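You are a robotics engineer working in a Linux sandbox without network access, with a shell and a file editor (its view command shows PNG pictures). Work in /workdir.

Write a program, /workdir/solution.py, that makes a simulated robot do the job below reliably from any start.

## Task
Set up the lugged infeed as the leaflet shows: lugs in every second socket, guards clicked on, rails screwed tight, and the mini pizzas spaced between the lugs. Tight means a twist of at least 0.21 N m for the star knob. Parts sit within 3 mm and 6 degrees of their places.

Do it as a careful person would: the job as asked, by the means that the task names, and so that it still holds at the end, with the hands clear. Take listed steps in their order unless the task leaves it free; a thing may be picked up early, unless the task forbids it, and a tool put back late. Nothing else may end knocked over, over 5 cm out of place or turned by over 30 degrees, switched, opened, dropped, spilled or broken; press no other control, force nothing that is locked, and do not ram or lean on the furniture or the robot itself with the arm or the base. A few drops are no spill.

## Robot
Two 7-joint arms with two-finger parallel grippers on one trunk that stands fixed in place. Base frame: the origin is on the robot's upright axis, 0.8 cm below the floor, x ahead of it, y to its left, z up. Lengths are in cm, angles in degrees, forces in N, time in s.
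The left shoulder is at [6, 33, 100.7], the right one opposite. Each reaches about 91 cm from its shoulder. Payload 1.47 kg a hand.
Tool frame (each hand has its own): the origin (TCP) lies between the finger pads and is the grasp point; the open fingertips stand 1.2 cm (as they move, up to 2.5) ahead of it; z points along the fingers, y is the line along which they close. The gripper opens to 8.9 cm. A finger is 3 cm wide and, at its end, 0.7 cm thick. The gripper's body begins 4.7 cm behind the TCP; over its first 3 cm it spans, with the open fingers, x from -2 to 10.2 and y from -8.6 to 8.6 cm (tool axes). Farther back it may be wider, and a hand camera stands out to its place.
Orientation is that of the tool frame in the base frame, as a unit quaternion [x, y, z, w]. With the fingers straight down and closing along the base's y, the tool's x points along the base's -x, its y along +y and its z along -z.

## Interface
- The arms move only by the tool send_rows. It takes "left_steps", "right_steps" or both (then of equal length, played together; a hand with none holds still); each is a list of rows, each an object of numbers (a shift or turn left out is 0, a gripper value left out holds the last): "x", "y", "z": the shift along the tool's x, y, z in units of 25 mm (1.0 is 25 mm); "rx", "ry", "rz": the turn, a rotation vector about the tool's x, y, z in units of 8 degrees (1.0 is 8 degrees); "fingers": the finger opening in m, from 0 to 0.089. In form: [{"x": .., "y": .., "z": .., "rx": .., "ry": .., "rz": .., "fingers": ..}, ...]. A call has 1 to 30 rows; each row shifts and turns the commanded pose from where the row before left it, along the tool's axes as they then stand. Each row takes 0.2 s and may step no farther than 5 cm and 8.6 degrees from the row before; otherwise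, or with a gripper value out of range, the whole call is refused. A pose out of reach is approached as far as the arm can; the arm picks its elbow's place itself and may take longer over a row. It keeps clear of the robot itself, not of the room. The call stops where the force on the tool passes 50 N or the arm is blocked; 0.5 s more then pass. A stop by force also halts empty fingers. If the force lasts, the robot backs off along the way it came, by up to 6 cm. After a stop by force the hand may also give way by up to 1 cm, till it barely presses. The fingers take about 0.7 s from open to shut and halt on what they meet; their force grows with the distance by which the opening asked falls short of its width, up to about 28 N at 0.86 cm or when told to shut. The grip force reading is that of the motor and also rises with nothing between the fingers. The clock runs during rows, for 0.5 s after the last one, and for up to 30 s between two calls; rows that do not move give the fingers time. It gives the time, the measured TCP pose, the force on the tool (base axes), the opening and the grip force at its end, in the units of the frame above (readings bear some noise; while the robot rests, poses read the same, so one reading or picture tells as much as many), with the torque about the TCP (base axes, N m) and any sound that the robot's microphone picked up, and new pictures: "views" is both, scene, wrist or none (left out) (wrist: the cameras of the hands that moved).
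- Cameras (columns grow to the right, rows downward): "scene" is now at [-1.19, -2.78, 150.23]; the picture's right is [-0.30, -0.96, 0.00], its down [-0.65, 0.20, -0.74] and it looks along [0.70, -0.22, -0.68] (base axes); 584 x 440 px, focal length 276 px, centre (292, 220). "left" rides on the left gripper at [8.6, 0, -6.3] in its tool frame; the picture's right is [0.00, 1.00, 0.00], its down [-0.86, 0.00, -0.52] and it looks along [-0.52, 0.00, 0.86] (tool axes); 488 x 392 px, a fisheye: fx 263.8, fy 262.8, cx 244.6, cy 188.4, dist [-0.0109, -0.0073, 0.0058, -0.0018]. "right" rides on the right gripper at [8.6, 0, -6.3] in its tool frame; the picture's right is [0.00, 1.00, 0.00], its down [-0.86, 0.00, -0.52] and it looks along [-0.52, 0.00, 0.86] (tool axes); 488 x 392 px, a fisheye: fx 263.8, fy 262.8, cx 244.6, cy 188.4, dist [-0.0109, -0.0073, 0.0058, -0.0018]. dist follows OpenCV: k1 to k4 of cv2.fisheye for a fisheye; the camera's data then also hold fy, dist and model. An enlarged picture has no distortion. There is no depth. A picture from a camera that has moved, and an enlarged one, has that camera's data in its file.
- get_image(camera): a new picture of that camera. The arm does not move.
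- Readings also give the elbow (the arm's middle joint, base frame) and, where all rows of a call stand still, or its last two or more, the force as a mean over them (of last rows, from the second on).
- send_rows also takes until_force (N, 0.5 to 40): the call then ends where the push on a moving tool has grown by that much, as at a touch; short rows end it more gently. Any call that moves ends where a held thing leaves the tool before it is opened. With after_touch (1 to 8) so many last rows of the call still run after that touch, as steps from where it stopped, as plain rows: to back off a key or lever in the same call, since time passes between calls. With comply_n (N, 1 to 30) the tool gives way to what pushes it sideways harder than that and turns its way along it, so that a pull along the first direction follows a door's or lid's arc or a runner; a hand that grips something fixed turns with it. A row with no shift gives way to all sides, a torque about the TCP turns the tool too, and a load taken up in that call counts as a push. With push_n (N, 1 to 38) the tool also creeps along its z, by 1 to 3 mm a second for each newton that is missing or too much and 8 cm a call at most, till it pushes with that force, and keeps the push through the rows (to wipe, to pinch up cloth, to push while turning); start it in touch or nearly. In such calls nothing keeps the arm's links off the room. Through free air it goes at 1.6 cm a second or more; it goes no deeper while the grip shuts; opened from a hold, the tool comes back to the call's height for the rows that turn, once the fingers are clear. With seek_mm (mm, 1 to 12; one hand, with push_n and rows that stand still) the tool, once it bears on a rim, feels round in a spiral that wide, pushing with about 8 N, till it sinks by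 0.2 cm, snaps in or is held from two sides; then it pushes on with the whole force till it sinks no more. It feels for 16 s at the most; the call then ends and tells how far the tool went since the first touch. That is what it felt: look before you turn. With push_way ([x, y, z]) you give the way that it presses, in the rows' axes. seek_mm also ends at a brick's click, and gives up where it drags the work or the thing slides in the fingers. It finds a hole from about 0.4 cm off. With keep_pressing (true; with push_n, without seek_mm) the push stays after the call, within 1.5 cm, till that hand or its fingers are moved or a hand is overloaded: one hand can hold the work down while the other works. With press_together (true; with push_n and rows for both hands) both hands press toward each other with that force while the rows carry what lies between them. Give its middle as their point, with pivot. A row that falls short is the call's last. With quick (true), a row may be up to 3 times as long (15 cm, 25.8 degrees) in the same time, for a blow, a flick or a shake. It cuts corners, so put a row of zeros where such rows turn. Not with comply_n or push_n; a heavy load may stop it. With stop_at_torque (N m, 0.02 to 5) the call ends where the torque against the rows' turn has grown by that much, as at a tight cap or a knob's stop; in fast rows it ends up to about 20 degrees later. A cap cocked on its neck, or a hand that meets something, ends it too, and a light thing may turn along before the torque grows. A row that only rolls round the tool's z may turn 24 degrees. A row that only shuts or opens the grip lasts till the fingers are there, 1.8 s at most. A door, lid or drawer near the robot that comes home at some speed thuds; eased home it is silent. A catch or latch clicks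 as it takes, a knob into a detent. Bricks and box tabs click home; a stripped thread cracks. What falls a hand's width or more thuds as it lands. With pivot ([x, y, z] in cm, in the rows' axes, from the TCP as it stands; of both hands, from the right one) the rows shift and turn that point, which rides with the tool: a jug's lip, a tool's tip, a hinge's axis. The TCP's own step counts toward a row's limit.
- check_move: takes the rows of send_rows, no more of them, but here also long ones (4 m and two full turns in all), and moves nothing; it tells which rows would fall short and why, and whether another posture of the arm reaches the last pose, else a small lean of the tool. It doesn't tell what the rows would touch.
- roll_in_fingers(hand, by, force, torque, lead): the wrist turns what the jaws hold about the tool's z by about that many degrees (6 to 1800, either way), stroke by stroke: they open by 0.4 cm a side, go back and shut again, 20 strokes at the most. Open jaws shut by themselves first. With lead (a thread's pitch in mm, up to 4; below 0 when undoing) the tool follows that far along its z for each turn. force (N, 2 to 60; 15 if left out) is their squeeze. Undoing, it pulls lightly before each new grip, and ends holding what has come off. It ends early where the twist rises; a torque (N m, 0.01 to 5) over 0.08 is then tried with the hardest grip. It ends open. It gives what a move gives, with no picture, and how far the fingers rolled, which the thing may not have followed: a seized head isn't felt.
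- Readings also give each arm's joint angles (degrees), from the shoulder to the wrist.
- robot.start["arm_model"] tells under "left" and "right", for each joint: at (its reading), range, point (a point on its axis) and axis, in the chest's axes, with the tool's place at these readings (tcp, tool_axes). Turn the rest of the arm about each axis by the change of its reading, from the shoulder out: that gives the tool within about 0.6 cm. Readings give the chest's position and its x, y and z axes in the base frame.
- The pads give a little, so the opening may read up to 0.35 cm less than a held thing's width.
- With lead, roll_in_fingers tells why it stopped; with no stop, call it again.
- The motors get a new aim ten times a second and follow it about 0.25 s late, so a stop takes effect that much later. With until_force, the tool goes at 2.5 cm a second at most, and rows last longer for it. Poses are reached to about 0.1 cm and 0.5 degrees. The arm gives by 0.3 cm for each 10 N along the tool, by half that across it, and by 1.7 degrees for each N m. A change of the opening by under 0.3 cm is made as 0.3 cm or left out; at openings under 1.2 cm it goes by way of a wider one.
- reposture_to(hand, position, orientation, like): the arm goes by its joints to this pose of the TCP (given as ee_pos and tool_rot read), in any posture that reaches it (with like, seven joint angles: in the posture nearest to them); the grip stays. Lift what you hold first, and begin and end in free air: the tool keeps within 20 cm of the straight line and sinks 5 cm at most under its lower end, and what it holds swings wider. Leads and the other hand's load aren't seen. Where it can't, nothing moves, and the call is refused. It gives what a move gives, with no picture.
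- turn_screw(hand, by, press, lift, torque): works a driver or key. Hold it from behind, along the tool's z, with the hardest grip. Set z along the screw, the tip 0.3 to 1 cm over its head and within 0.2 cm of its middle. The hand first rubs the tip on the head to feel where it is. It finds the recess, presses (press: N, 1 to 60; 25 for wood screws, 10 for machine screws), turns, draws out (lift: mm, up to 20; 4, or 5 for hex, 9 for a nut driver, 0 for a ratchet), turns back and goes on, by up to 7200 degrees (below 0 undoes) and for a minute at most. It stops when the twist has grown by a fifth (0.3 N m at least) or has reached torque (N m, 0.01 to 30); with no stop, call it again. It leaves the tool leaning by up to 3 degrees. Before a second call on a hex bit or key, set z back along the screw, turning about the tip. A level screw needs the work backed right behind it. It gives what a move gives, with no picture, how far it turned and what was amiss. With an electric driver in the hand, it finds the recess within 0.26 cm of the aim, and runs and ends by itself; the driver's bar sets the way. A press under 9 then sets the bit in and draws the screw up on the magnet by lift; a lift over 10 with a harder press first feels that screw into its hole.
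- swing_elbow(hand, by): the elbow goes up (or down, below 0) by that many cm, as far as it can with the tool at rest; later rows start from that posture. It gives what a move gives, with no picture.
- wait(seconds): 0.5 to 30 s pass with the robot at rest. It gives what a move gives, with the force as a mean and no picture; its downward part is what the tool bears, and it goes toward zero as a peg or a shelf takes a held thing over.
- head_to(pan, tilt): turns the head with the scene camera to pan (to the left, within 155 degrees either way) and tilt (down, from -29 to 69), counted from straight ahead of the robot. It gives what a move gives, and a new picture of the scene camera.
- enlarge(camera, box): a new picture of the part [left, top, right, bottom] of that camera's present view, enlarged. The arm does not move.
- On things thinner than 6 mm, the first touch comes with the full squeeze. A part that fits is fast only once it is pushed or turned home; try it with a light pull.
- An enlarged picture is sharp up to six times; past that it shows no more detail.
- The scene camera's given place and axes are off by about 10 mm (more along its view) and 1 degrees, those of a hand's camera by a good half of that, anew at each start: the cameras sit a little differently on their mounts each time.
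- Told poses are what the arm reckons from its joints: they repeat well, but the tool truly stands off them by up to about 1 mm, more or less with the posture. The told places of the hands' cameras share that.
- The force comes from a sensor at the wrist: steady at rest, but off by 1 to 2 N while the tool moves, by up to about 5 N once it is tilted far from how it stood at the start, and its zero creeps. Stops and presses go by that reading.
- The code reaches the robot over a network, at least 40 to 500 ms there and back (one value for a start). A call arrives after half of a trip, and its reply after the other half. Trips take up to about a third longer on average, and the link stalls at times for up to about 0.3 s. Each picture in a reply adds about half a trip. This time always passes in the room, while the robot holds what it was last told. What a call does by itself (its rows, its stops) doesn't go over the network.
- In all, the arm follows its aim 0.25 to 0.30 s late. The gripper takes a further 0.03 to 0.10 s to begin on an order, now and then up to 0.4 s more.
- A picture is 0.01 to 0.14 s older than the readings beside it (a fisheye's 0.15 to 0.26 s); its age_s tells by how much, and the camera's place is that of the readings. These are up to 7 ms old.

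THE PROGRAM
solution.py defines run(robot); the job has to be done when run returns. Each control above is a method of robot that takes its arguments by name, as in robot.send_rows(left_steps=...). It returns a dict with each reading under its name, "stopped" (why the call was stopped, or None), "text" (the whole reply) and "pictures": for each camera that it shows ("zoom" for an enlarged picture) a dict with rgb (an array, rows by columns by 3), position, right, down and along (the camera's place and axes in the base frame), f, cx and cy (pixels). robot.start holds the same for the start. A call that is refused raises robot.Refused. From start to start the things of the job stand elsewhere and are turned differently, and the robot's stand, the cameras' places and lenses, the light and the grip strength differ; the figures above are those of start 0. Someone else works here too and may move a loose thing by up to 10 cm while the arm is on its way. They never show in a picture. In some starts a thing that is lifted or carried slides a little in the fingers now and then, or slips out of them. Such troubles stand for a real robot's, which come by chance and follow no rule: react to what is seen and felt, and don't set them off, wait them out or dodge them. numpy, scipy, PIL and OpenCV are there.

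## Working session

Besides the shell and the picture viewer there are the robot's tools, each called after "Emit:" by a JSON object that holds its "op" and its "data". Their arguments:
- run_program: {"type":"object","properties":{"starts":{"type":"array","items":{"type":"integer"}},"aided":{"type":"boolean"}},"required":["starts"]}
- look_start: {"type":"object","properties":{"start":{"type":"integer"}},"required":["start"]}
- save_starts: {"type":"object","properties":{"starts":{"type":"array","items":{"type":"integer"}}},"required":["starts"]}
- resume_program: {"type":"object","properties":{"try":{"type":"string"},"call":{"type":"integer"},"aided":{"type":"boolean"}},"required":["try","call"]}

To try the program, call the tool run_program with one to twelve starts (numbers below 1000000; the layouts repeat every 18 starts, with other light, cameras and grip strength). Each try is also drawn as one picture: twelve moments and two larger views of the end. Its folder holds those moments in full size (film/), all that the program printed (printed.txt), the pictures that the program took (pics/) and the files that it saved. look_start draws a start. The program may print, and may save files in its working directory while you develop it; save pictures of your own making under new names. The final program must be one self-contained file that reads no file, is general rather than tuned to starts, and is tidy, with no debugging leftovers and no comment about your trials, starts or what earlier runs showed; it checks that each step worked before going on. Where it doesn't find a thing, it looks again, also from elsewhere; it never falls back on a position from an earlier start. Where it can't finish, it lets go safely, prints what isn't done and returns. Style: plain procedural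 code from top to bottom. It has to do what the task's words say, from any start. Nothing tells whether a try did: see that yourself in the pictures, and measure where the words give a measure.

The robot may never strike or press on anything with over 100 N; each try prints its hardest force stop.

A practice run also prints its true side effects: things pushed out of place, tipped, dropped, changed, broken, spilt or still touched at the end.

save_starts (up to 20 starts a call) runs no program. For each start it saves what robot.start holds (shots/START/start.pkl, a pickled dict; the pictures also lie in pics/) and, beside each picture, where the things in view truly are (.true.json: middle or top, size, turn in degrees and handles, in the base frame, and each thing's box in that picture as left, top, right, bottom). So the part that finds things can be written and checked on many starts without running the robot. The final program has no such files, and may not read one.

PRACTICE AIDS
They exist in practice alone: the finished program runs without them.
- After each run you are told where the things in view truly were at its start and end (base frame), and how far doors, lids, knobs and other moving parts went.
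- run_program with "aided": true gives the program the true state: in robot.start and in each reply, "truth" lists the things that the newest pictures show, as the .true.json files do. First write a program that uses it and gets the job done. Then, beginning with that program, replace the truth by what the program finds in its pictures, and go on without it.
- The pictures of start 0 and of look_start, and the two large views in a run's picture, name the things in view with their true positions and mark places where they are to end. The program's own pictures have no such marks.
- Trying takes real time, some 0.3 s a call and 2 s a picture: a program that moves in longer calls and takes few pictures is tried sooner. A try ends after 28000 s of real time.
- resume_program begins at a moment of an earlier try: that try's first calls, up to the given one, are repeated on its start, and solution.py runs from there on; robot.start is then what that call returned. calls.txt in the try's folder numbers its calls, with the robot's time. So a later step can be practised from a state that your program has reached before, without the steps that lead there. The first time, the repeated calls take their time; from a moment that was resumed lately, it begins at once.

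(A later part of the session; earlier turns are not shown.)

```bash
cd /workdir && dev/L 042_start201 2451 2474 220; dev/L 042_start201 2584 2745 220
```

```text
2451 3103 inspect . left knob(-15.00,-6.55,0.72 y119.8 t0.0) -> None 
2451 3103 q 0.87
2451 3103 now knob(-14.97,-6.54,0.72 y122.7 t0.0)
2451 3103 fit -> knob(-15.00,-6.55,0.72 y0.0 t0.0) 
2451 3103 > fit . pizza (-20.00,0.00,0.30 y0.0 t0.0) pepperoni 
2451 3103 route . pizza(39.70,-12.28,-3.90 y0.0 t0.0) (-20.00,0.00,0.30 y0.0 t0.0) 0 -> leg[right c55 grasp(-0.05,-0.19,2.83 y75.0 t164.0) end(-20.00,0.00,0.30 y15.0 t0.0) True 0] 
2451 3103 > pick . right pizza(39.70,-12.28,-3.90 y0.0 t0.0) grasp(-0.05,-0.19,2.83 y75.0 t164.0) 
2458 3112 inspect . right pizza(39.70,-12.28,-3.90 y0.0 t0.0) -> None 
2458 3112 q 1.0
2458 3112 now pizza(39.72,-12.35,-3.90 y0.0 t0.0)
2460 3116 close_on right 4.65 4.65 -> None at(39.58,-12.56,-1.07 y74.8 t164.1) F[-0.3 -0.03 2.3 ] T[-0.01 -0.07 -0.02] w4.71 g2.3 J[-21 14 0 142 0 8 1]
2460 3116 pick -> (-0.55,0.00,2.79 y75.4 t164.1) 
2460 3116 > put . right pizza(39.72,-12.35,-3.90 y0.0 t0.0) (-0.55,0.00,2.79 y75.4 t164.1) leg[right c55 grasp(-0.05,-0.19,2.83 y75.0 t164.0) end(-20.00,0.00,0.30 y15.0 t0.0) True 0] 
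2464 3130 carried (-20.04,-0.09,4.77 y15.2 t0.0)
2467 3135 lower right (69.02,7.84,82.20 y-6.4 t164.0) 3 0.10 -> -0.02 at(-20.02,-0.26,3.11 y90.0 t164.1) F[-0.51 0.04 1.2 ] T[-0.01 -0.06 -0.03] w4.71 g2.3 J[ 30 61 12 52 -25 58 53]
2469 3138 let_go right 5.90 -> None at(-20.04,-1.39,6.96 y90.0 t164.1) F[-0.41 0.05 1.1 ] T[-0.03 -0.07 -0.02] w5.87 g0.1 J[ 30 56 12 55 -24 60 53]
2474 3142 inspect . right pizza(-20.00,0.00,0.30 y15.2 t0.0) -> None 
2474 3142 q 1.0
2474 3142 now pizza(-19.99,0.04,0.30 y15.2 t0.0)
2474 3142 fit -> pizza(-20.00,0.00,0.30 y0.0 t0.0) 
2474 3142 > fit . pizza (-10.00,0.00,0.30 y0.0 t0.0) spinach 
2474 3142 route . pizza(41.42,-3.17,-3.90 y0.0 t0.0) (-10.00,0.00,0.30 y0.0 t0.0) 0 -> leg[right c23 grasp(0.00,0.00,2.50 y75.0 t180.0) end(-10.00,0.00,0.30 y15.0 t0.0) True 0] 
2474 3142 > pick . right pizza(41.42,-3.17,-3.90 y0.0 t0.0) grasp(0.00,0.00,2.50 y75.0 t180.0) 
2589 3317 inspect . left pizza(-20.00,0.00,0.30 y0.0 t0.0) -> None 
2589 3317 q 1.0
2589 3317 now pizza(-20.26,0.23,0.30 y-0.0 t0.0)
2595 3326 inspect . right pizza(-10.00,0.00,0.30 y0.0 t0.0) -> None 
2595 3326 q 1.0
2595 3326 now pizza(-10.02,0.20,0.30 y-0.0 t0.0)
2598 3329 inspect . right pizza(0.00,0.00,0.30 y0.0 t0.0) -> None 
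2598 3329 q 1.0
2598 3329 now pizza(-0.00,0.06,0.30 y-0.0 t0.0)
2601 3332 inspect . right pizza(10.00,0.00,0.30 y0.0 t0.0) -> None 
2601 3332 q 1.0
2601 3332 now pizza(9.95,-0.07,0.30 y-0.0 t0.0)
2604 3334 inspect . right pizza(20.00,0.00,0.30 y0.0 t0.0) -> None 
2604 3334 q 1.0
2604 3334 now pizza(20.09,0.08,0.30 y-0.0 t0.0)
2604 3334 > fit . pizza (-20.00,0.00,0.30 y0.0 t0.0) pepperoni 
2604 3334 route . pizza(-20.26,0.23,0.30 y-0.0 t0.0) (-20.00,0.00,0.30 y0.0 t0.0) 0 -> leg[right cinf grasp(0.00,0.00,2.50 y0.0 t180.0) end(-20.00,0.00,0.30 y0.0 t0.0) True 0] 
2604 3334 > free . pizza(-20.26,0.23,0.30 y-0.0 t0.0) 1 
2604 3334 > slide . left pizza(-20.26,0.23,0.30 y-0.0 t0.0) (0.26,-0.23,0) 
2618 3363 look_down . -20.00 0.00 -> (.,(66.93,-12.01,79.20 y-96.7 t0.0)) 
2618 3363 note_parts . . (66.93,-12.01,79.20 y-96.7 t0.0) -> None 
2627 3373 best_posture list3 (66.93,-12.01,79.20 y-96.7 t0.0) pizza(-20.15,0.00,0.30 y-0.0 t0.0)?1.00 -> (0.98,(-20.13,0.08,0.30 y-0.0 t0.0),pizza) 
2627 3373 examine . pizza(-20.15,0.00,0.30 y-0.0 t0.0)?1.00 0.66 -> None 
2627 3373 now pizza(-20.13,0.08,0.30 y-0.0 t0.0)
2627 3373 route . pizza(-20.13,0.08,0.30 y-0.0 t0.0) (-20.00,0.00,0.30 y0.0 t0.0) 0 -> leg[right cinf grasp(0.00,0.00,2.50 y0.0 t180.0) end(-20.00,0.00,0.30 y0.0 t0.0) True 0] 
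2627 3373 > free . pizza(-20.13,0.08,0.30 y-0.0 t0.0) 2 
2627 3373 > slide . left pizza(-20.13,0.08,0.30 y-0.0 t0.0) (0.13,-0.08,0) 
2638 3397 look_down . -20.00 0.00 -> (.,(66.93,-12.01,79.20 y-96.7 t0.0)) 
2638 3397 note_parts . . (66.93,-12.01,79.20 y-96.7 t0.0) -> None 
2647 3408 best_posture list3 (66.93,-12.01,79.20 y-96.7 t0.0) pizza(-20.06,-0.04,0.30 y-0.0 t0.0)?1.00 -> (0.98,(-20.05,0.03,0.30 y-0.0 t0.0),pizza) 
2647 3408 examine . pizza(-20.06,-0.04,0.30 y-0.0 t0.0)?1.00 0.66 -> None 
2647 3408 now pizza(-20.05,0.03,0.30 y-0.0 t0.0)
2647 3408 route . pizza(-20.05,0.03,0.30 y-0.0 t0.0) (-20.00,0.00,0.30 y0.0 t0.0) 0 -> leg[left c47 grasp(0.00,0.00,2.50 y90.0 t180.0) end(-20.00,0.00,0.30 y0.0 t0.0) True 0] 
2647 3408 > pick . left pizza(-20.05,0.03,0.30 y-0.0 t0.0) grasp(0.00,0.00,2.50 y90.0 t180.0) 
2655 3418 inspect . left pizza(-20.05,0.03,0.30 y-0.0 t0.0) -> None 
2655 3418 q 1.0
2655 3418 now pizza(-20.05,-0.00,0.30 y-0.0 t0.0)
2661 3426 close_on left 4.65 4.65 -> None at(-19.99,0.03,2.88 y90.2 t179.3) F[-2. -2.65 1.9 ] T[ 0.42 -0.35 0.02] w4.77 g1.7 J[21 51 2 65 -1 63 16]
2661 3426 pick -> (-0.05,0.00,2.58 y90.2 t179.3) 
2661 3426 > put . left pizza(-20.05,-0.00,0.30 y-0.0 t0.0) (-0.05,0.00,2.58 y90.2 t179.3) leg[left c47 grasp(0.00,0.00,2.50 y90.0 t180.0) end(-20.00,0.00,0.30 y0.0 t0.0) True 0] 
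2664 3430 lower left (69.31,7.85,82.08 y-6.7 t180.0) 3 0.10 -> -0.06 at(-20.02,0.05,2.82 y90.2 t179.5) F[-2.35 -3.1 1.1 ] T[ 0.38 -0.36 0.02] w4.71 g2.1 J[20 52 2 64 -1 64 16]
2666 3432 let_go left 5.90 -> None at(-20.01,0.05,6.77 y90.2 t179.5) F[-1.78 -2.83 0. ] T[ 0.37 -0.27 0.01] w5.87 g0.0 J[20 49 2 62 -1 68 16]
2670 3436 inspect . left pizza(-20.00,0.00,0.30 y-0.0 t0.0) -> None 
2670 3436 q 1.0
2670 3436 now pizza(-20.24,0.03,0.30 y-0.0 t0.0)
2670 3436 route . pizza(-20.24,0.03,0.30 y-0.0 t0.0) (-20.00,0.00,0.30 y0.0 t0.0) 0 -> leg[right cinf grasp(0.00,0.00,2.50 y0.0 t180.0) end(-20.00,0.00,0.30 y0.0 t0.0) True 0] 
2670 3436 > free . pizza(-20.24,0.03,0.30 y-0.0 t0.0) 3 
2670 3436 > slide . left pizza(-20.24,0.03,0.30 y-0.0 t0.0) (0.24,-0.03,0) 
2681 3460 look_down . -20.00 0.00 -> (.,(66.93,-12.01,79.20 y-96.7 t0.0)) 
2681 3460 note_parts . . (66.93,-12.01,79.20 y-96.7 t0.0) -> None 
2691 3469 best_posture list3 (66.93,-12.01,79.20 y-96.7 t0.0) pizza(-20.12,-0.05,0.30 y-0.0 t0.0)?1.00 -> (0.99,(-20.14,0.02,0.30 y-0.0 t0.0),pizza) 
2691 3469 examine . pizza(-20.12,-0.05,0.30 y-0.0 t0.0)?1.00 0.66 -> None 
2691 3469 now pizza(-20.14,0.02,0.30 y-0.0 t0.0)
2691 3469 route . pizza(-20.14,0.02,0.30 y-0.0 t0.0) (-20.00,0.00,0.30 y0.0 t0.0) 0 -> leg[right cinf grasp(0.00,0.00,2.50 y0.0 t180.0) end(-20.00,0.00,0.30 y0.0 t0.0) True 0] 
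2691 3469 > free . pizza(-20.14,0.02,0.30 y-0.0 t0.0) 4 
2691 3469 > slide . left pizza(-20.14,0.02,0.30 y-0.0 t0.0) (0.14,-0.02,0) 
2702 3494 look_down . -20.00 0.00 -> (.,(66.93,-12.01,79.20 y-96.7 t0.0)) 
2702 3494 note_parts . . (66.93,-12.01,79.20 y-96.7 t0.0) -> None 
2711 3504 best_posture list3 (66.93,-12.01,79.20 y-96.7 t0.0) pizza(-20.03,-0.12,0.30 y-0.0 t0.0)?1.00 -> (0.99,(-20.04,-0.04,0.30 y-0.0 t0.0),pizza) 
2711 3504 examine . pizza(-20.03,-0.12,0.30 y-0.0 t0.0)?1.00 0.66 -> None 
2711 3504 now pizza(-20.04,-0.04,0.30 y-0.0 t0.0)
2711 3504 route . pizza(-20.04,-0.04,0.30 y-0.0 t0.0) (-20.00,0.00,0.30 y0.0 t0.0) 0 -> leg[left c47 grasp(0.00,0.00,2.50 y90.0 t180.0) end(-20.00,0.00,0.30 y0.0 t0.0) True 0] 
2711 3504 > pick . left pizza(-20.04,-0.04,0.30 y-0.0 t0.0) grasp(0.00,0.00,2.50 y90.0 t180.0) 
2719 3515 inspect . left pizza(-20.04,-0.04,0.30 y-0.0 t0.0) -> None 
2719 3515 q 1.0
2719 3515 now pizza(-20.05,-0.08,0.30 y-0.0 t0.0)
2725 3523 close_on left 4.65 4.65 -> None at(-20.06,-0.07,2.79 y89.8 t179.9) F[-2.41 -3.51 2. ] T[ 0.4 -0.4 0. ] w4.77 g8.1 J[19 52 4 65 -4 64 16]
2725 3523 pick -> (-0.01,0.00,2.49 y89.8 t179.9) 
2725 3523 > put . left pizza(-20.05,-0.08,0.30 y-0.0 t0.0) (-0.01,0.00,2.49 y89.8 t179.9) leg[left c47 grasp(0.00,0.00,2.50 y90.0 t180.0) end(-20.00,0.00,0.30 y0.0 t0.0) True 0] 
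2728 3527 lower left (69.28,7.86,81.99 y-6.7 t180.0) 3 0.10 -> -0.09 at(-19.98,0.04,2.70 y89.8 t179.9) F[-2.02 -3.36 1.5 ] T[ 0.44 -0.29 0.02] w4.71 g1.9 J[19 52 4 64 -4 64 16]
2730 3529 let_go left 5.90 -> None at(-20.01,0.03,6.63 y89.8 t179.9) F[-2.26 -3.08 0.2 ] T[ 0.44 -0.34 0.01] w5.93 g0.1 J[19 50 4 62 -3 69 16]
2734 3533 inspect . left pizza(-20.00,0.00,0.30 y0.0 t0.0) -> None 
2734 3533 q 1.0
2734 3533 now pizza(-20.24,0.05,0.30 y-0.0 t0.0)
2734 3533 route . pizza(-20.24,0.05,0.30 y-0.0 t0.0) (-20.00,0.00,0.30 y0.0 t0.0) 0 -> leg[right cinf grasp(0.00,0.00,2.50 y0.0 t180.0) end(-20.00,0.00,0.30 y0.0 t0.0) True 0] 
2734 3533 > free . pizza(-20.24,0.05,0.30 y-0.0 t0.0) 5 
2734 3533 > slide . left pizza(-20.24,0.05,0.30 y-0.0 t0.0) (0.24,-0.05,0) 
2745 3555 look_down . -20.00 0.00 -> (.,(66.93,-12.01,79.20 y-96.7 t0.0)) 
2745 3555 note_parts . . (66.93,-12.01,79.20 y-96.7 t0.0) -> None 
```

```bash
cd /workdir && cat src/e_plan.py
```

```text
# ---------------------------------------------------------------- choosing grasps

HEADINGS = np.arange(0, 360, 15)
PITCHES = (0, 4, -4, 8, -8, 12, -12, 16, -16, 22, -22, 30, -30, 38, -38, 52, 60)
NUDGES = ((0, 0, 0), (0.6, 0, 0), (-0.6, 0, 0), (0, 0, 0.35))
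STYLES = list(product(PITCHES, NUDGES))


def grasp_of(kind, heading, pitch, nudge):
    """How the tool holds a part from a heading in the part's frame, or None if it can't."""
    slant = ahead = 1.5 * np.sin(np.radians(pitch))
    if kind.righted and heading % 180 == 0:
        width, room, tips = kind.width, 1.2, max(kind.middle - 0.25 - abs(slant), 0.25)
        ahead = np.clip(slant, -0.45, 0.45) if kind is UPTURNED_KNOB else 0
    elif pitch > 40:
        return None
    elif kind is LUG and heading % 180 == 90:
        width, room, tips = 1.0, 1.3, 2.6
    elif kind is GUARD and heading % 90 == 0:
        width, room, tips = 4.0 if heading % 180 else 5.0, 1.2, 0.5
    elif kind is KNOB:
        width, room, tips = 3.08, 1.3, 1.35
    elif kind is PIZZA:
        width, room, tips = 5.4, 0.5, 0.3
    else:
        return None
    pose = tool_pose((ahead, 0, tips + abs(slant)), 0, lean(pitch, 0))
    pose = upright((0, 0, 0), heading) @ shifted(pose, nudge) @ frame((0, 0, -tip_ahead(width)))
    return SimpleNamespace(pose=pose, width=width, opening=width + room)


@cache
def gripper_points(opening):
    """Points all over the lower faces of the gripper."""
    steps = [np.linspace(0, 1, count)[:, None] for count in (5, 9)]
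    points = []
    for solid in gripper_solids(opening):
        corners = solid[np.lexsort(solid.T)]
        a, b, c, _ = corners[-4:]
        share = steps[int(norm(b - a) > 5)]
        points += [a + share * (b - a) + across * (c - a) for across in share]
        points += [low + share * (high - low) for low, high in zip(corners[-4:], corners[:4])]
    return np.concatenate(points)


def bulk(kind):
    """Points all through a part."""
    corners = np.concatenate(kind.body)
    grid = box(*np.linspace(corners.min(0) + 0.05, corners.max(0) - 0.05, 9).T)
    return grid[np.any([Delaunay(solid).find_simplex(grid) >= 0 for solid in kind.body], axis=0)]


def obstacles(job, but=None):
    """All that stands on the table, as columns: pose, half size, corner radius, top."""
    columns = [(np.eye(4), BED_HALF, 0, DECK_Z)] + job.fixtures
    for x, y in product((-1, 1), repeat=2):
        columns += [(upright((x * STUD_X, y * STUD_Y, 0)), (0, 0), 0.4, STUD_TOP),
                    (upright((x * 26, y * 9, 0)), (2, 1.3), 0, TABLE_Z + 0.8),
                    (upright((x * BLOCK_X, y, 0)), (1.65, 1.15), 0, 1.5)]
    for part in job.parts:
        if part is not but:
            points = apply(part.pose, np.concatenate(part.kind.body))
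            centre, size, yaw = cv2.minAreaRect(np.float32(points[:, :2]))
            radius = min(size) / 2 * part.kind.round
            half = np.maximum(np.array(size) / 2, part.kind is RAIL) - radius
            columns.append((upright((*centre, 0), yaw), half, radius, points[:, 2].max()))
    return columns


def obstacles_near(job, part, pose):
    return [column for column in obstacles(job, part)
            if distance(column[0], pose) < 14 + max(column[1])]


def clearance(columns, points):
    """How far sideways the points (bed frame) stay from all columns that are as high as they."""
    least = 5.0 if points[:, 2].min() > TABLE_Z else -1.0
    for pose, half, radius, top in columns:
        low = points[points[:, 2] < top + 0.2, :2]
        if len(low):
            gaps = np.abs((low - pose[:2, 3]) @ pose[:2, :2]) - half
            least = min(least, norm(np.maximum(gaps, 0), axis=1).min() - radius)
    return least


def effort(arm, tool, hover=HOVER):
    """How awkward it is for an arm to work with the tool at a pose in the bed frame."""
    pose = arm.bed @ tool
    if tilt_of(pose) < 115 or not reaches(arm, pose, raised(pose, hover)):
        return np.inf
    roll = abs(wrap(heading_and_swing(pose)[0] - outward(arm, pose[:3, 3])))
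    cramped = norm((apply(pose, (0, 0, -WRIST_BACK)) - arm.shoulder)[:2]) < 17
    return np.inf if roll > 165 or cramped else roll / 30


def grasp_costs(job, part, pose):
    """The cost of holding the part at a pose, by arm, heading and style."""
    columns = obstacles_near(job, part, pose)
    costs = np.full((len(job.arms), len(HEADINGS), len(STYLES)), np.inf)
    for (h, heading), (p, style) in product(enumerate(HEADINGS), enumerate(STYLES)):
        grasp = grasp_of(part.kind, heading, *style)
        if grasp is None:
            continue
        efforts = np.array([effort(arm, pose @ grasp.pose) for arm in job.arms])
        if efforts.min() < np.inf:
            room = clearance(columns, apply(pose @ grasp.pose, gripper_points(grasp.opening)))
            if room > 0.15:
                costs[:, h, p] = efforts + 40 * max(0, 0.8 - room)
    return costs


def strokes_of(costs):
    """How far a knob can be turned clockwise from each centred grasp, in whole lobes."""
    free = np.cumprod([np.roll(np.isfinite(costs), k, axis=1) for k in range(1, 21)], axis=0)
    return free.sum(0) // 4 * 60 * [not any(nudge) for _, nudge in STYLES]


def best_leg(job, kind, start_costs, end, end_costs):
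    """The cheapest way for one hand to take a part and set it down at the end pose."""
    own = [abs(pitch) * (1 + (kind is PIZZA)) + 20 * any(nudge) for pitch, nudge in STYLES]
    own = own + np.abs(wrap(HEADINGS, 60))[:, None] * (kind is KNOB)
    shifts = range(0, len(HEADINGS), 1 if kind.round else kind.symmetry // 15)
    totals = np.array([start_costs + own + np.roll(end_costs, -k, axis=1) for k in shifts])
    s, a, h, p = np.unravel_index(totals.argmin(), totals.shape)
    return SimpleNamespace(cost=totals.min(), arm=job.arms[a], final=False,
                           grasp=grasp_of(kind, HEADINGS[h], *STYLES[p]),
                           end=end @ upright((0, 0, 0), 15 * shifts[s]),
                           index=(a, (h + shifts[s]) % len(HEADINGS), p))


def stopovers(job, part, kind):
    """Free places where a part can wait, lying as a kind, for the other hand or another grasp."""
    if kind.righted:
        places = [upright((x, y, z), yaw) for x, (y, z), yaw in
                  product((-21, -8, 0, 8, 21), ((-5.3, DECK_Z), (FRONT_Y, TABLE_Z)), (0, 180))]
    else:
        places = {"lug": [upright((x, 0, LUG_SEAT)) for x in (0, -10, 10)],
                  "guard": [upright((x, -5.3, DECK_Z), 90) for x in (-8, 0, 8)],
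                  "knob": [upright((x, -STUD_Y, DECK_Z)) for x in (-8, 0, 8)],
                  "pizza": [upright((x, FRONT_Y, TABLE_Z)) for x in (0, -10, 10)]}[kind.name]
    columns, body = obstacles(job, part)[1:], np.concatenate(kind.body) * 0.9 + 0.1 * UP
    return [place for place in places if clearance(columns, apply(place, body)) > 0]


def cheapest(legs):
    return min(legs, key=lambda leg: leg.cost, default=SimpleNamespace(cost=np.inf))


def righting_leg(job, part, start):
    """The leg that stands a fallen part up, once it has been laid out where that can be done."""
    kind = part.kind
    gap = 0.2 if kind is UPTURNED_KNOB else 0
    ends = [place @ upright((0, 0, 0), yaw) @ inv(kind.fall)
            for place in stopovers(job, part, kind.righted)
            for yaw in range(0, 360, 180 if kind.righted is LUG else 90)]
    ends = [(end, grasp_costs(job, part, raised(end, gap))) for end in ends]

    def onward(costs):
        return cheapest(best_leg(job, kind, costs, *end) for end in ends)

    if part.placed and onward(start).cost < np.inf:
        return onward(start)
    legs = []
    for place in stopovers(job, part, kind):
        middle = grasp_costs(job, part, place)
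        legs.append(best_leg(job, kind, start, place, middle))
        legs[-1].cost += onward(middle).cost + 0.2 * distance(place, part.pose)
    return cheapest(legs)


def route(job, part, goal, failures=0):
    """The next leg of a part's way: straight to the goal, or to a stopover.

    After failures, the grasps are shuffled more and more, so that the same one isn't tried forever.
    """
    start = grasp_costs(job, part, part.pose)
    start += job.random.uniform(0, 20 * max(failures - 1, 0), start.shape)
    if part.kind.righted:
        return righting_leg(job, part, start)
    end = grasp_costs(job, part, goal)
    strokes = strokes_of(end)
    if part.kind is KNOB:
        end = np.where(strokes > 0, end + 2000 / np.maximum(strokes, 1), np.inf)
    best = best_leg(job, part.kind, start, goal, end)
    best.final, best.stroke = True, strokes[best.index]
    for place in stopovers(job, part, part.kind) if best.cost > end.min() + 35 else ():
        middle = grasp_costs(job, part, place)
        leg = best_leg(job, part.kind, start, place, middle)
        onward = best_leg(job, part.kind, middle, goal, end)
        leg.cost += 25 + onward.cost - 2 * min(middle.min(), 30)
        if leg.cost < best.cost - 100 * part.placed * best.final:
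            best = leg
    return best


def any_grasp(job, part):
    """An arm and a grasp, out of many random ones, with which both pads get hold of a part."""
    columns, points = obstacles_near(job, part, part.pose), apply(part.pose, bulk(part.kind))
    options = []
    for heading, tilt, toward, ahead, depth in job.random.uniform(
            (0, 0, 0, -2.2, -2), (360, 35, 360, 2.2, 1.2), (30000, 5)):
        tips = tool_pose(points.mean(0), heading, lean(tilt, toward)) @ frame((ahead, 0, depth))
        x, y, z = apply(inv(tips), points).T
        grazed, between = (y[(np.abs(x) < 1.5 + margin) & (z < margin)] for margin in (0.2, -0.35))
        askew = np.degrees(np.arccos(np.abs(tips[:3, 1] @ part.pose[:3, :3]).max()))
        firm = len(between) > 0.06 * len(points) and np.ptp(grazed) < np.ptp(between) + 0.6
        if firm and askew < 35:
            opening = round(np.ptp(grazed) + 0.8, 1)
            tool = tips @ frame((0, grazed.min() + np.ptp(grazed) / 2, -tip_ahead(opening - 1)))
            room = clearance(columns, apply(tool, gripper_points(opening)) - 0.1 * UP)
            cost = askew + 0.3 * tilt - 80 * len(between) / len(points) - 100 * min(room, 0.3)
            grasp = SimpleNamespace(pose=inv(part.pose) @ tool, width=None, opening=opening)
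            options += [SimpleNamespace(arm=arm, grasp=grasp, cost=cost + effort(arm, tool))
                        for arm in job.arms if room > 0]
    return cheapest(options)


def way_out(job, part):
    """The shift that takes a part farthest into the open without running it into anything."""
    columns, points = obstacles_near(job, part, part.pose), apply(part.pose, bulk(part.kind))
    core, best, most = 0.88 * points + 0.12 * points.mean(0), np.zeros(3), 0
    for toward in HEADINGS:
        for length in np.arange(0.5, 10, 0.5):
            shift = apply(upright((0, 0, 0), toward), (length, 0, 0))
            to_edge = (core + shift)[:, 1].min() - TABLE_EDGE
            room = min(clearance(columns, core + shift), to_edge - 2, 3.5)
            if room <= 0:
                break
            if room - 0.1 * length > most:
                best, most = shift, room - 0.1 * length
    return best
```

```bash
cd /workdir && cat runs/042_start201/printed.txt; dev/L 042_start201 2889 2943 200 | grep -E "now|close_on|lower|let_go|go "; dev/L 042_start201 2728 2734 220 w;  cat dev/L; cat src/b_views.py
```

```text
2482 Trying again, since the part is not in the fingers.
2939 The infeed is set up.
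2898 3796 now pizza(-20.10,-0.07,0.30 y-0.0 t0.0)
2906 3806 now pizza(-20.06,-0.11,0.30 y-0.0 t0.0)
2912 3814 close_on left 4.65 4.65 -> None at(-20.05,-0.13,2.76 y89.8 t179.9) F[-2.43 -3.31 1.1 ] T[ 0.43 -0.35 0.02] w4.67 g2.1 J[17 52 8 65 -7 64 18]
2915 3818 lower left (69.25,7.86,81.96 y-6.7 t180.0) 3 0.10 -> -0.04 at(-19.92,-0.00,2.72 y89.8 t179.9) F[-2.33 -3.29 2.9 ] T[ 0.41 -0.33 0.02] w4.67 g3.0 J[17 52 8 64 -7 64 18]
2917 3820 let_go left 5.90 -> None at(-19.92,-0.07,6.51 y89.8 t180.0) F[-2.16 -3.07 -0.5 ] T[ 0.42 -0.33 0. ] w5.87 g0.1 J[17 50 8 62 -7 69 18]
2921 3824 now pizza(-20.15,0.05,0.30 y-0.0 t0.0)
2922 3824 now pizza(-20.16,0.05,0.30 y-0.0 t0.0)
2929 3834 now pizza(-10.03,0.11,0.30 y-0.0 t0.0)
2932 3837 now pizza(-0.02,0.07,0.30 y-0.0 t0.0)
2936 3840 now pizza(9.98,-0.08,0.30 y-0.0 t0.0)
2939 3843 now pizza(20.12,0.08,0.30 y-0.0 t0.0)
2941 3845 let_go right 10.07 -> None at(20.05,-6.73,11.31 y90.1 t155.0) F[-0.43 0.25 1.3 ] T[-0.07 -0.06 -0.07] w8.87 g0.1 J[ 13 2 -11 136 -11 18 18]
2728 3527 lower left (69.28,7.86,81.99 y-6.7 t180.0) 3 0.10 -> -0.09 at(-19.98,0.04,2.70 y89.8 t179.9) F[-2.02 -3.36 1.5 ] T[ 0.44 -0.29 0.02] w4.71 g1.9 J[19 52 4 64 -4 64 16]
2730 3529 let_go left 5.90 -> None at(-20.01,0.03,6.63 y89.8 t179.9) F[-2.26 -3.08 0.2 ] T[ 0.44 -0.34 0.01] w5.93 g0.1 J[19 50 4 62 -3 69 16]
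2734 3533 inspect . left pizza(-20.00,0.00,0.30 y0.0 t0.0) -> None 
2734 3533 q 1.0
2734 3533 now pizza(-20.24,0.05,0.30 y-0.0 t0.0)
2734 3533 route . pizza(-20.24,0.05,0.30 y-0.0 t0.0) (-20.00,0.00,0.30 y0.0 t0.0) 0 -> leg[right cinf grasp(0.00,0.00,2.50 y0.0 t180.0) end(-20.00,0.00,0.30 y0.0 t0.0) True 0] 
2734 3533 > free . pizza(-20.24,0.05,0.30 y-0.0 t0.0) 5 
2734 3533 > slide . left pizza(-20.24,0.05,0.30 y-0.0 t0.0) (0.24,-0.05,0) 
#!/bin/bash
awk -v a=$2 -v b=$3 '$1>=a && $1<=b' /workdir/runs/$1/log.txt | grep -v " go \| travel \|  parts " | sed 's/  */ /g' | cut -c1-${4:-200}


# ---------------------------------------------------------------- pictures

def gripper_solids(opening):
    """The gripper's outline as convex pieces in the tool frame; the two pads come first."""
    half, tip = opening / 2, tip_ahead(opening)
    finger = [box(1.5, (half, half + 0.7), (tip - 3.5, tip)),
              box(1.6, (half + 0.3, half + 1.3), (tip - 4.0, tip - 1.1)),
              np.r_[box(1.8, (half, half + 1.4), (tip - 4.1,)),
                    box(1.8, (half, half + 3.5), (tip - 6.05,))],
              box(1.8, (half, 0.72 * half + 5.4), (tip - 7.5, tip - 6.3))]
    return ([piece * (1, side, 1) for piece in finger for side in (1, -1)]
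            + [box((-2.5, 4.0), 4.9, (-6.0, -4.7)), box((4.0, 10.2), 2.5, (-6.0, -4.7)),
               box(4.2, 4.2, (-16.0, -7.7))])


def project(view, points, precision=np.float32):
    """The pixels at which a view shows these points."""
    lens = view.lens
    x, y, z = np.moveaxis(apply(inv(view.pose), points), -1, 0)
    if lens.get("model") == "fisheye":
        radius = np.hypot(x, y) + 1e-9
        angle = np.minimum(np.arctan2(radius, z), 1.5)
        scale = angle * np.polyval([*lens["dist"][::-1], 1], angle ** 2) / radius
    else:
        scale = np.sign(lens["f"]) / np.maximum(z * np.sign(lens["f"]), 1e-3)
    return np.stack([lens["cx"] + lens["f"] * x * scale,
                     lens["cy"] + lens.get("fy", lens["f"]) * y * scale], -1).astype(precision)


def sample(image, pixels, outside=0):
    return cv2.remap(image.astype(np.float32), pixels[..., 0], pixels[..., 1], cv2.INTER_LINEAR,
                     borderValue=outside)


def silhouette(view, solids, pose, margin=0):
    """The pixels that convex pieces cover."""
    canvas = np.zeros(view.rgb.shape[:2], np.uint8)
    for solid in solids:
        hull = cv2.convexHull(project(view, apply(pose, solid)))
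        cv2.fillConvexPoly(canvas, np.round(hull * 16).astype(np.int32), 1, shift=4)
    return cv2.dilate(canvas, disc(margin)) > 0


def disc(radius):
    return cv2.getStructuringElement(cv2.MORPH_ELLIPSE, (2 * radius + 1, 2 * radius + 1))


def told_pose(picture):
    axes = np.column_stack([picture["right"], picture["down"], picture["along"]])
    return frame(picture["position"], Rotation.from_matrix(axes).as_rotvec(degrees=True))


def scene_view(picture):
    return SimpleNamespace(lens=picture, rgb=picture["rgb"], pose=told_pose(picture),
                           hidden=np.zeros(picture["rgb"].shape[:2], bool))


def hand_view(arm, picture):
    """A hand camera's picture with its true place, even colours and the gripper masked."""
    view = scene_view(picture)
    view.rgb = (picture["rgb"] * arm.gain).astype(np.float32)
    view.told = view.pose
    view.pose = view.told @ arm.mount
    view.tool = view.told @ inv(arm.camera)
    view.hidden = silhouette(view, gripper_solids(arm.opening)[:8], view.tool, 3)
    rows, columns = np.indices(view.hidden.shape)
    view.hidden |= rows > picture["cy"] + 0.6 * picture["f"]
    view.hidden |= np.hypot(rows - picture["cy"], columns - picture["cx"]) > picture["f"]
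    return view


def look(arm):
    return hand_view(arm, arm.robot.get_image(camera=arm.name)["pictures"][arm.name])


def look_closely(arm, points):
    """An enlarged view that just holds these points."""
    whole = SimpleNamespace(lens=arm.lens, pose=arm.pose @ arm.camera @ arm.mount)
    size = np.array(arm.lens["rgb"].shape[1::-1])
    pixels = np.clip(project(whole, points), 0, size)
    half = np.clip(np.ptp(pixels, axis=0).max() / 2, 45, 150)
    middle = np.clip((pixels.min(0) + pixels.max(0)) / 2, half, size - half)
    corners = [int(value) for value in (*middle - half, *middle + half)]
    reply = arm.robot.enlarge(camera=arm.name, box=corners)
    return hand_view(arm, reply["pictures"]["zoom"])


def plan_view(view, plane, half, scale):
    """The view redrawn square to a plane, around its origin, at so many pixels a cm."""
    xs, ys = (np.arange(-round(h * scale), round(h * scale) + 1) / scale for h in half)
    pixels = project(view, apply(plane, np.stack(np.meshgrid(xs, ys, 0.0), -1)[:, :, 0]))
    eye = apply(inv(plane), view.pose[:3, 3])
    lens = {"f": -eye[2] * scale, "cx": (eye[0] - xs[0]) * scale, "cy": (eye[1] - ys[0]) * scale}
    return SimpleNamespace(lens=lens, pose=plane @ frame(eye), rgb=sample(view.rgb, pixels),
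                           hidden=sample(view.hidden, pixels, 1) > 0.01, scale=scale,
                           corner=plane @ frame((xs[0], ys[0], 0)))


def point_at(plan, column, row):
    return apply(plan.corner, (column / plan.scale, row / plan.scale, 0))


def outline(plan, solids, pose):
    """Points of the solids (in their own frame) on their visible silhouette, with its normals."""
    points, normals = [], []
    for solid in solids:
        corners = solid[cv2.convexHull(project(plan, apply(pose, solid)), returnPoints=False)[:, 0]]
        corners = np.r_[corners, corners[:1]]
        sides = np.diff(project(plan, apply(pose, corners)), axis=0)
        run = np.r_[0, np.cumsum(norm(sides, axis=1))]
        steps = np.arange(0, run[-1], max(0.12 * plan.scale, run[-1] / 2000))
        sides = sides[np.searchsorted(run, steps, "right") - 1]
        points.append(np.column_stack([np.interp(steps, run, axis) for axis in corners.T]))
        normals.append(sides[:, ::-1] * np.float32((1, -1)) / norm(sides, axis=1, keepdims=True))
    points, normals = np.concatenate(points), np.concatenate(normals)
    beyond = project(plan, apply(pose, points)) + 2 * normals
    free = sample(silhouette(plan, solids, pose) | plan.hidden, beyond[None], 1)[0] < 0.5
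    return points[free], normals[free]


def edges_near(plan, pixels, normals, reach):
    """How far along each normal the plan's field falls most steeply; NaN where it hardly does."""
    count = round(reach * plan.scale) + 1
    steps = np.arange(-count, count + 1, dtype=np.float32)
    inner, outer = (sample(plan.field, pixels[:, None] + (steps[:, None] + side) * normals[:, None])
                    for side in (-0.08 * plan.scale, 0.08 * plan.scale))
    before, fall, after = ((inner - outer)[:, k:len(steps) - 2 + k] for k in range(3))
    merit = ((fall > before) & (fall >= after) & (fall > 1)) * np.abs(fall) ** 0.5
    best = np.arange(len(pixels)), (merit / (1 + (steps[1:-1] / steps[-1]) ** 2)).argmax(1)
    gaps = steps[1:-1] + (before - after) / np.minimum(2 * (before - 2 * fall + after), -1e-6)
    return np.where(merit[best] > 0, gaps[best] / plan.scale, np.nan)


def fit_outline(plans, solids, place, spreads, finest):
    """Finds the changes for which the solids at place(changes) lie on the plans' edges.

    Gives the share of the outline that does so, and the pose.
    """
    changes, spreads = np.zeros(len(spreads)), np.array(spreads, float)
    for reach in np.maximum((0.8, 0.5, 0.3, 0.2, 0.15), finest):
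        pose, traces = place(changes * spreads), []
        for plan in plans:
            points, normals = outline(plan, solids, pose)
            if len(points) < 6:
                return 0.0, pose
            pixels = project(plan, apply(pose, points))
            gaps = np.nan_to_num(edges_near(plan, pixels, normals, reach), nan=1e3)
            edges = pixels + gaps[:, None] * plan.scale * normals
            traces.append((plan, points, normals / plan.scale, edges))

        def misfit(trial):
            moved = place(trial * spreads)
            misses = [((edges - project(plan, apply(moved, points), float)) * normals).sum(1)
                      for plan, points, normals, edges in traces]
            misses = np.concatenate(misses) / (0.6 * reach)
            return np.r_[misses / np.hypot(1, misses), 0.5 * trial]

        result = least_squares(misfit, changes, method="lm", max_nfev=10 * len(changes) + 10)
        changes = result.x
    return np.mean(np.abs(result.fun[:-len(changes)]) < 0.75), place(changes * spreads)
```

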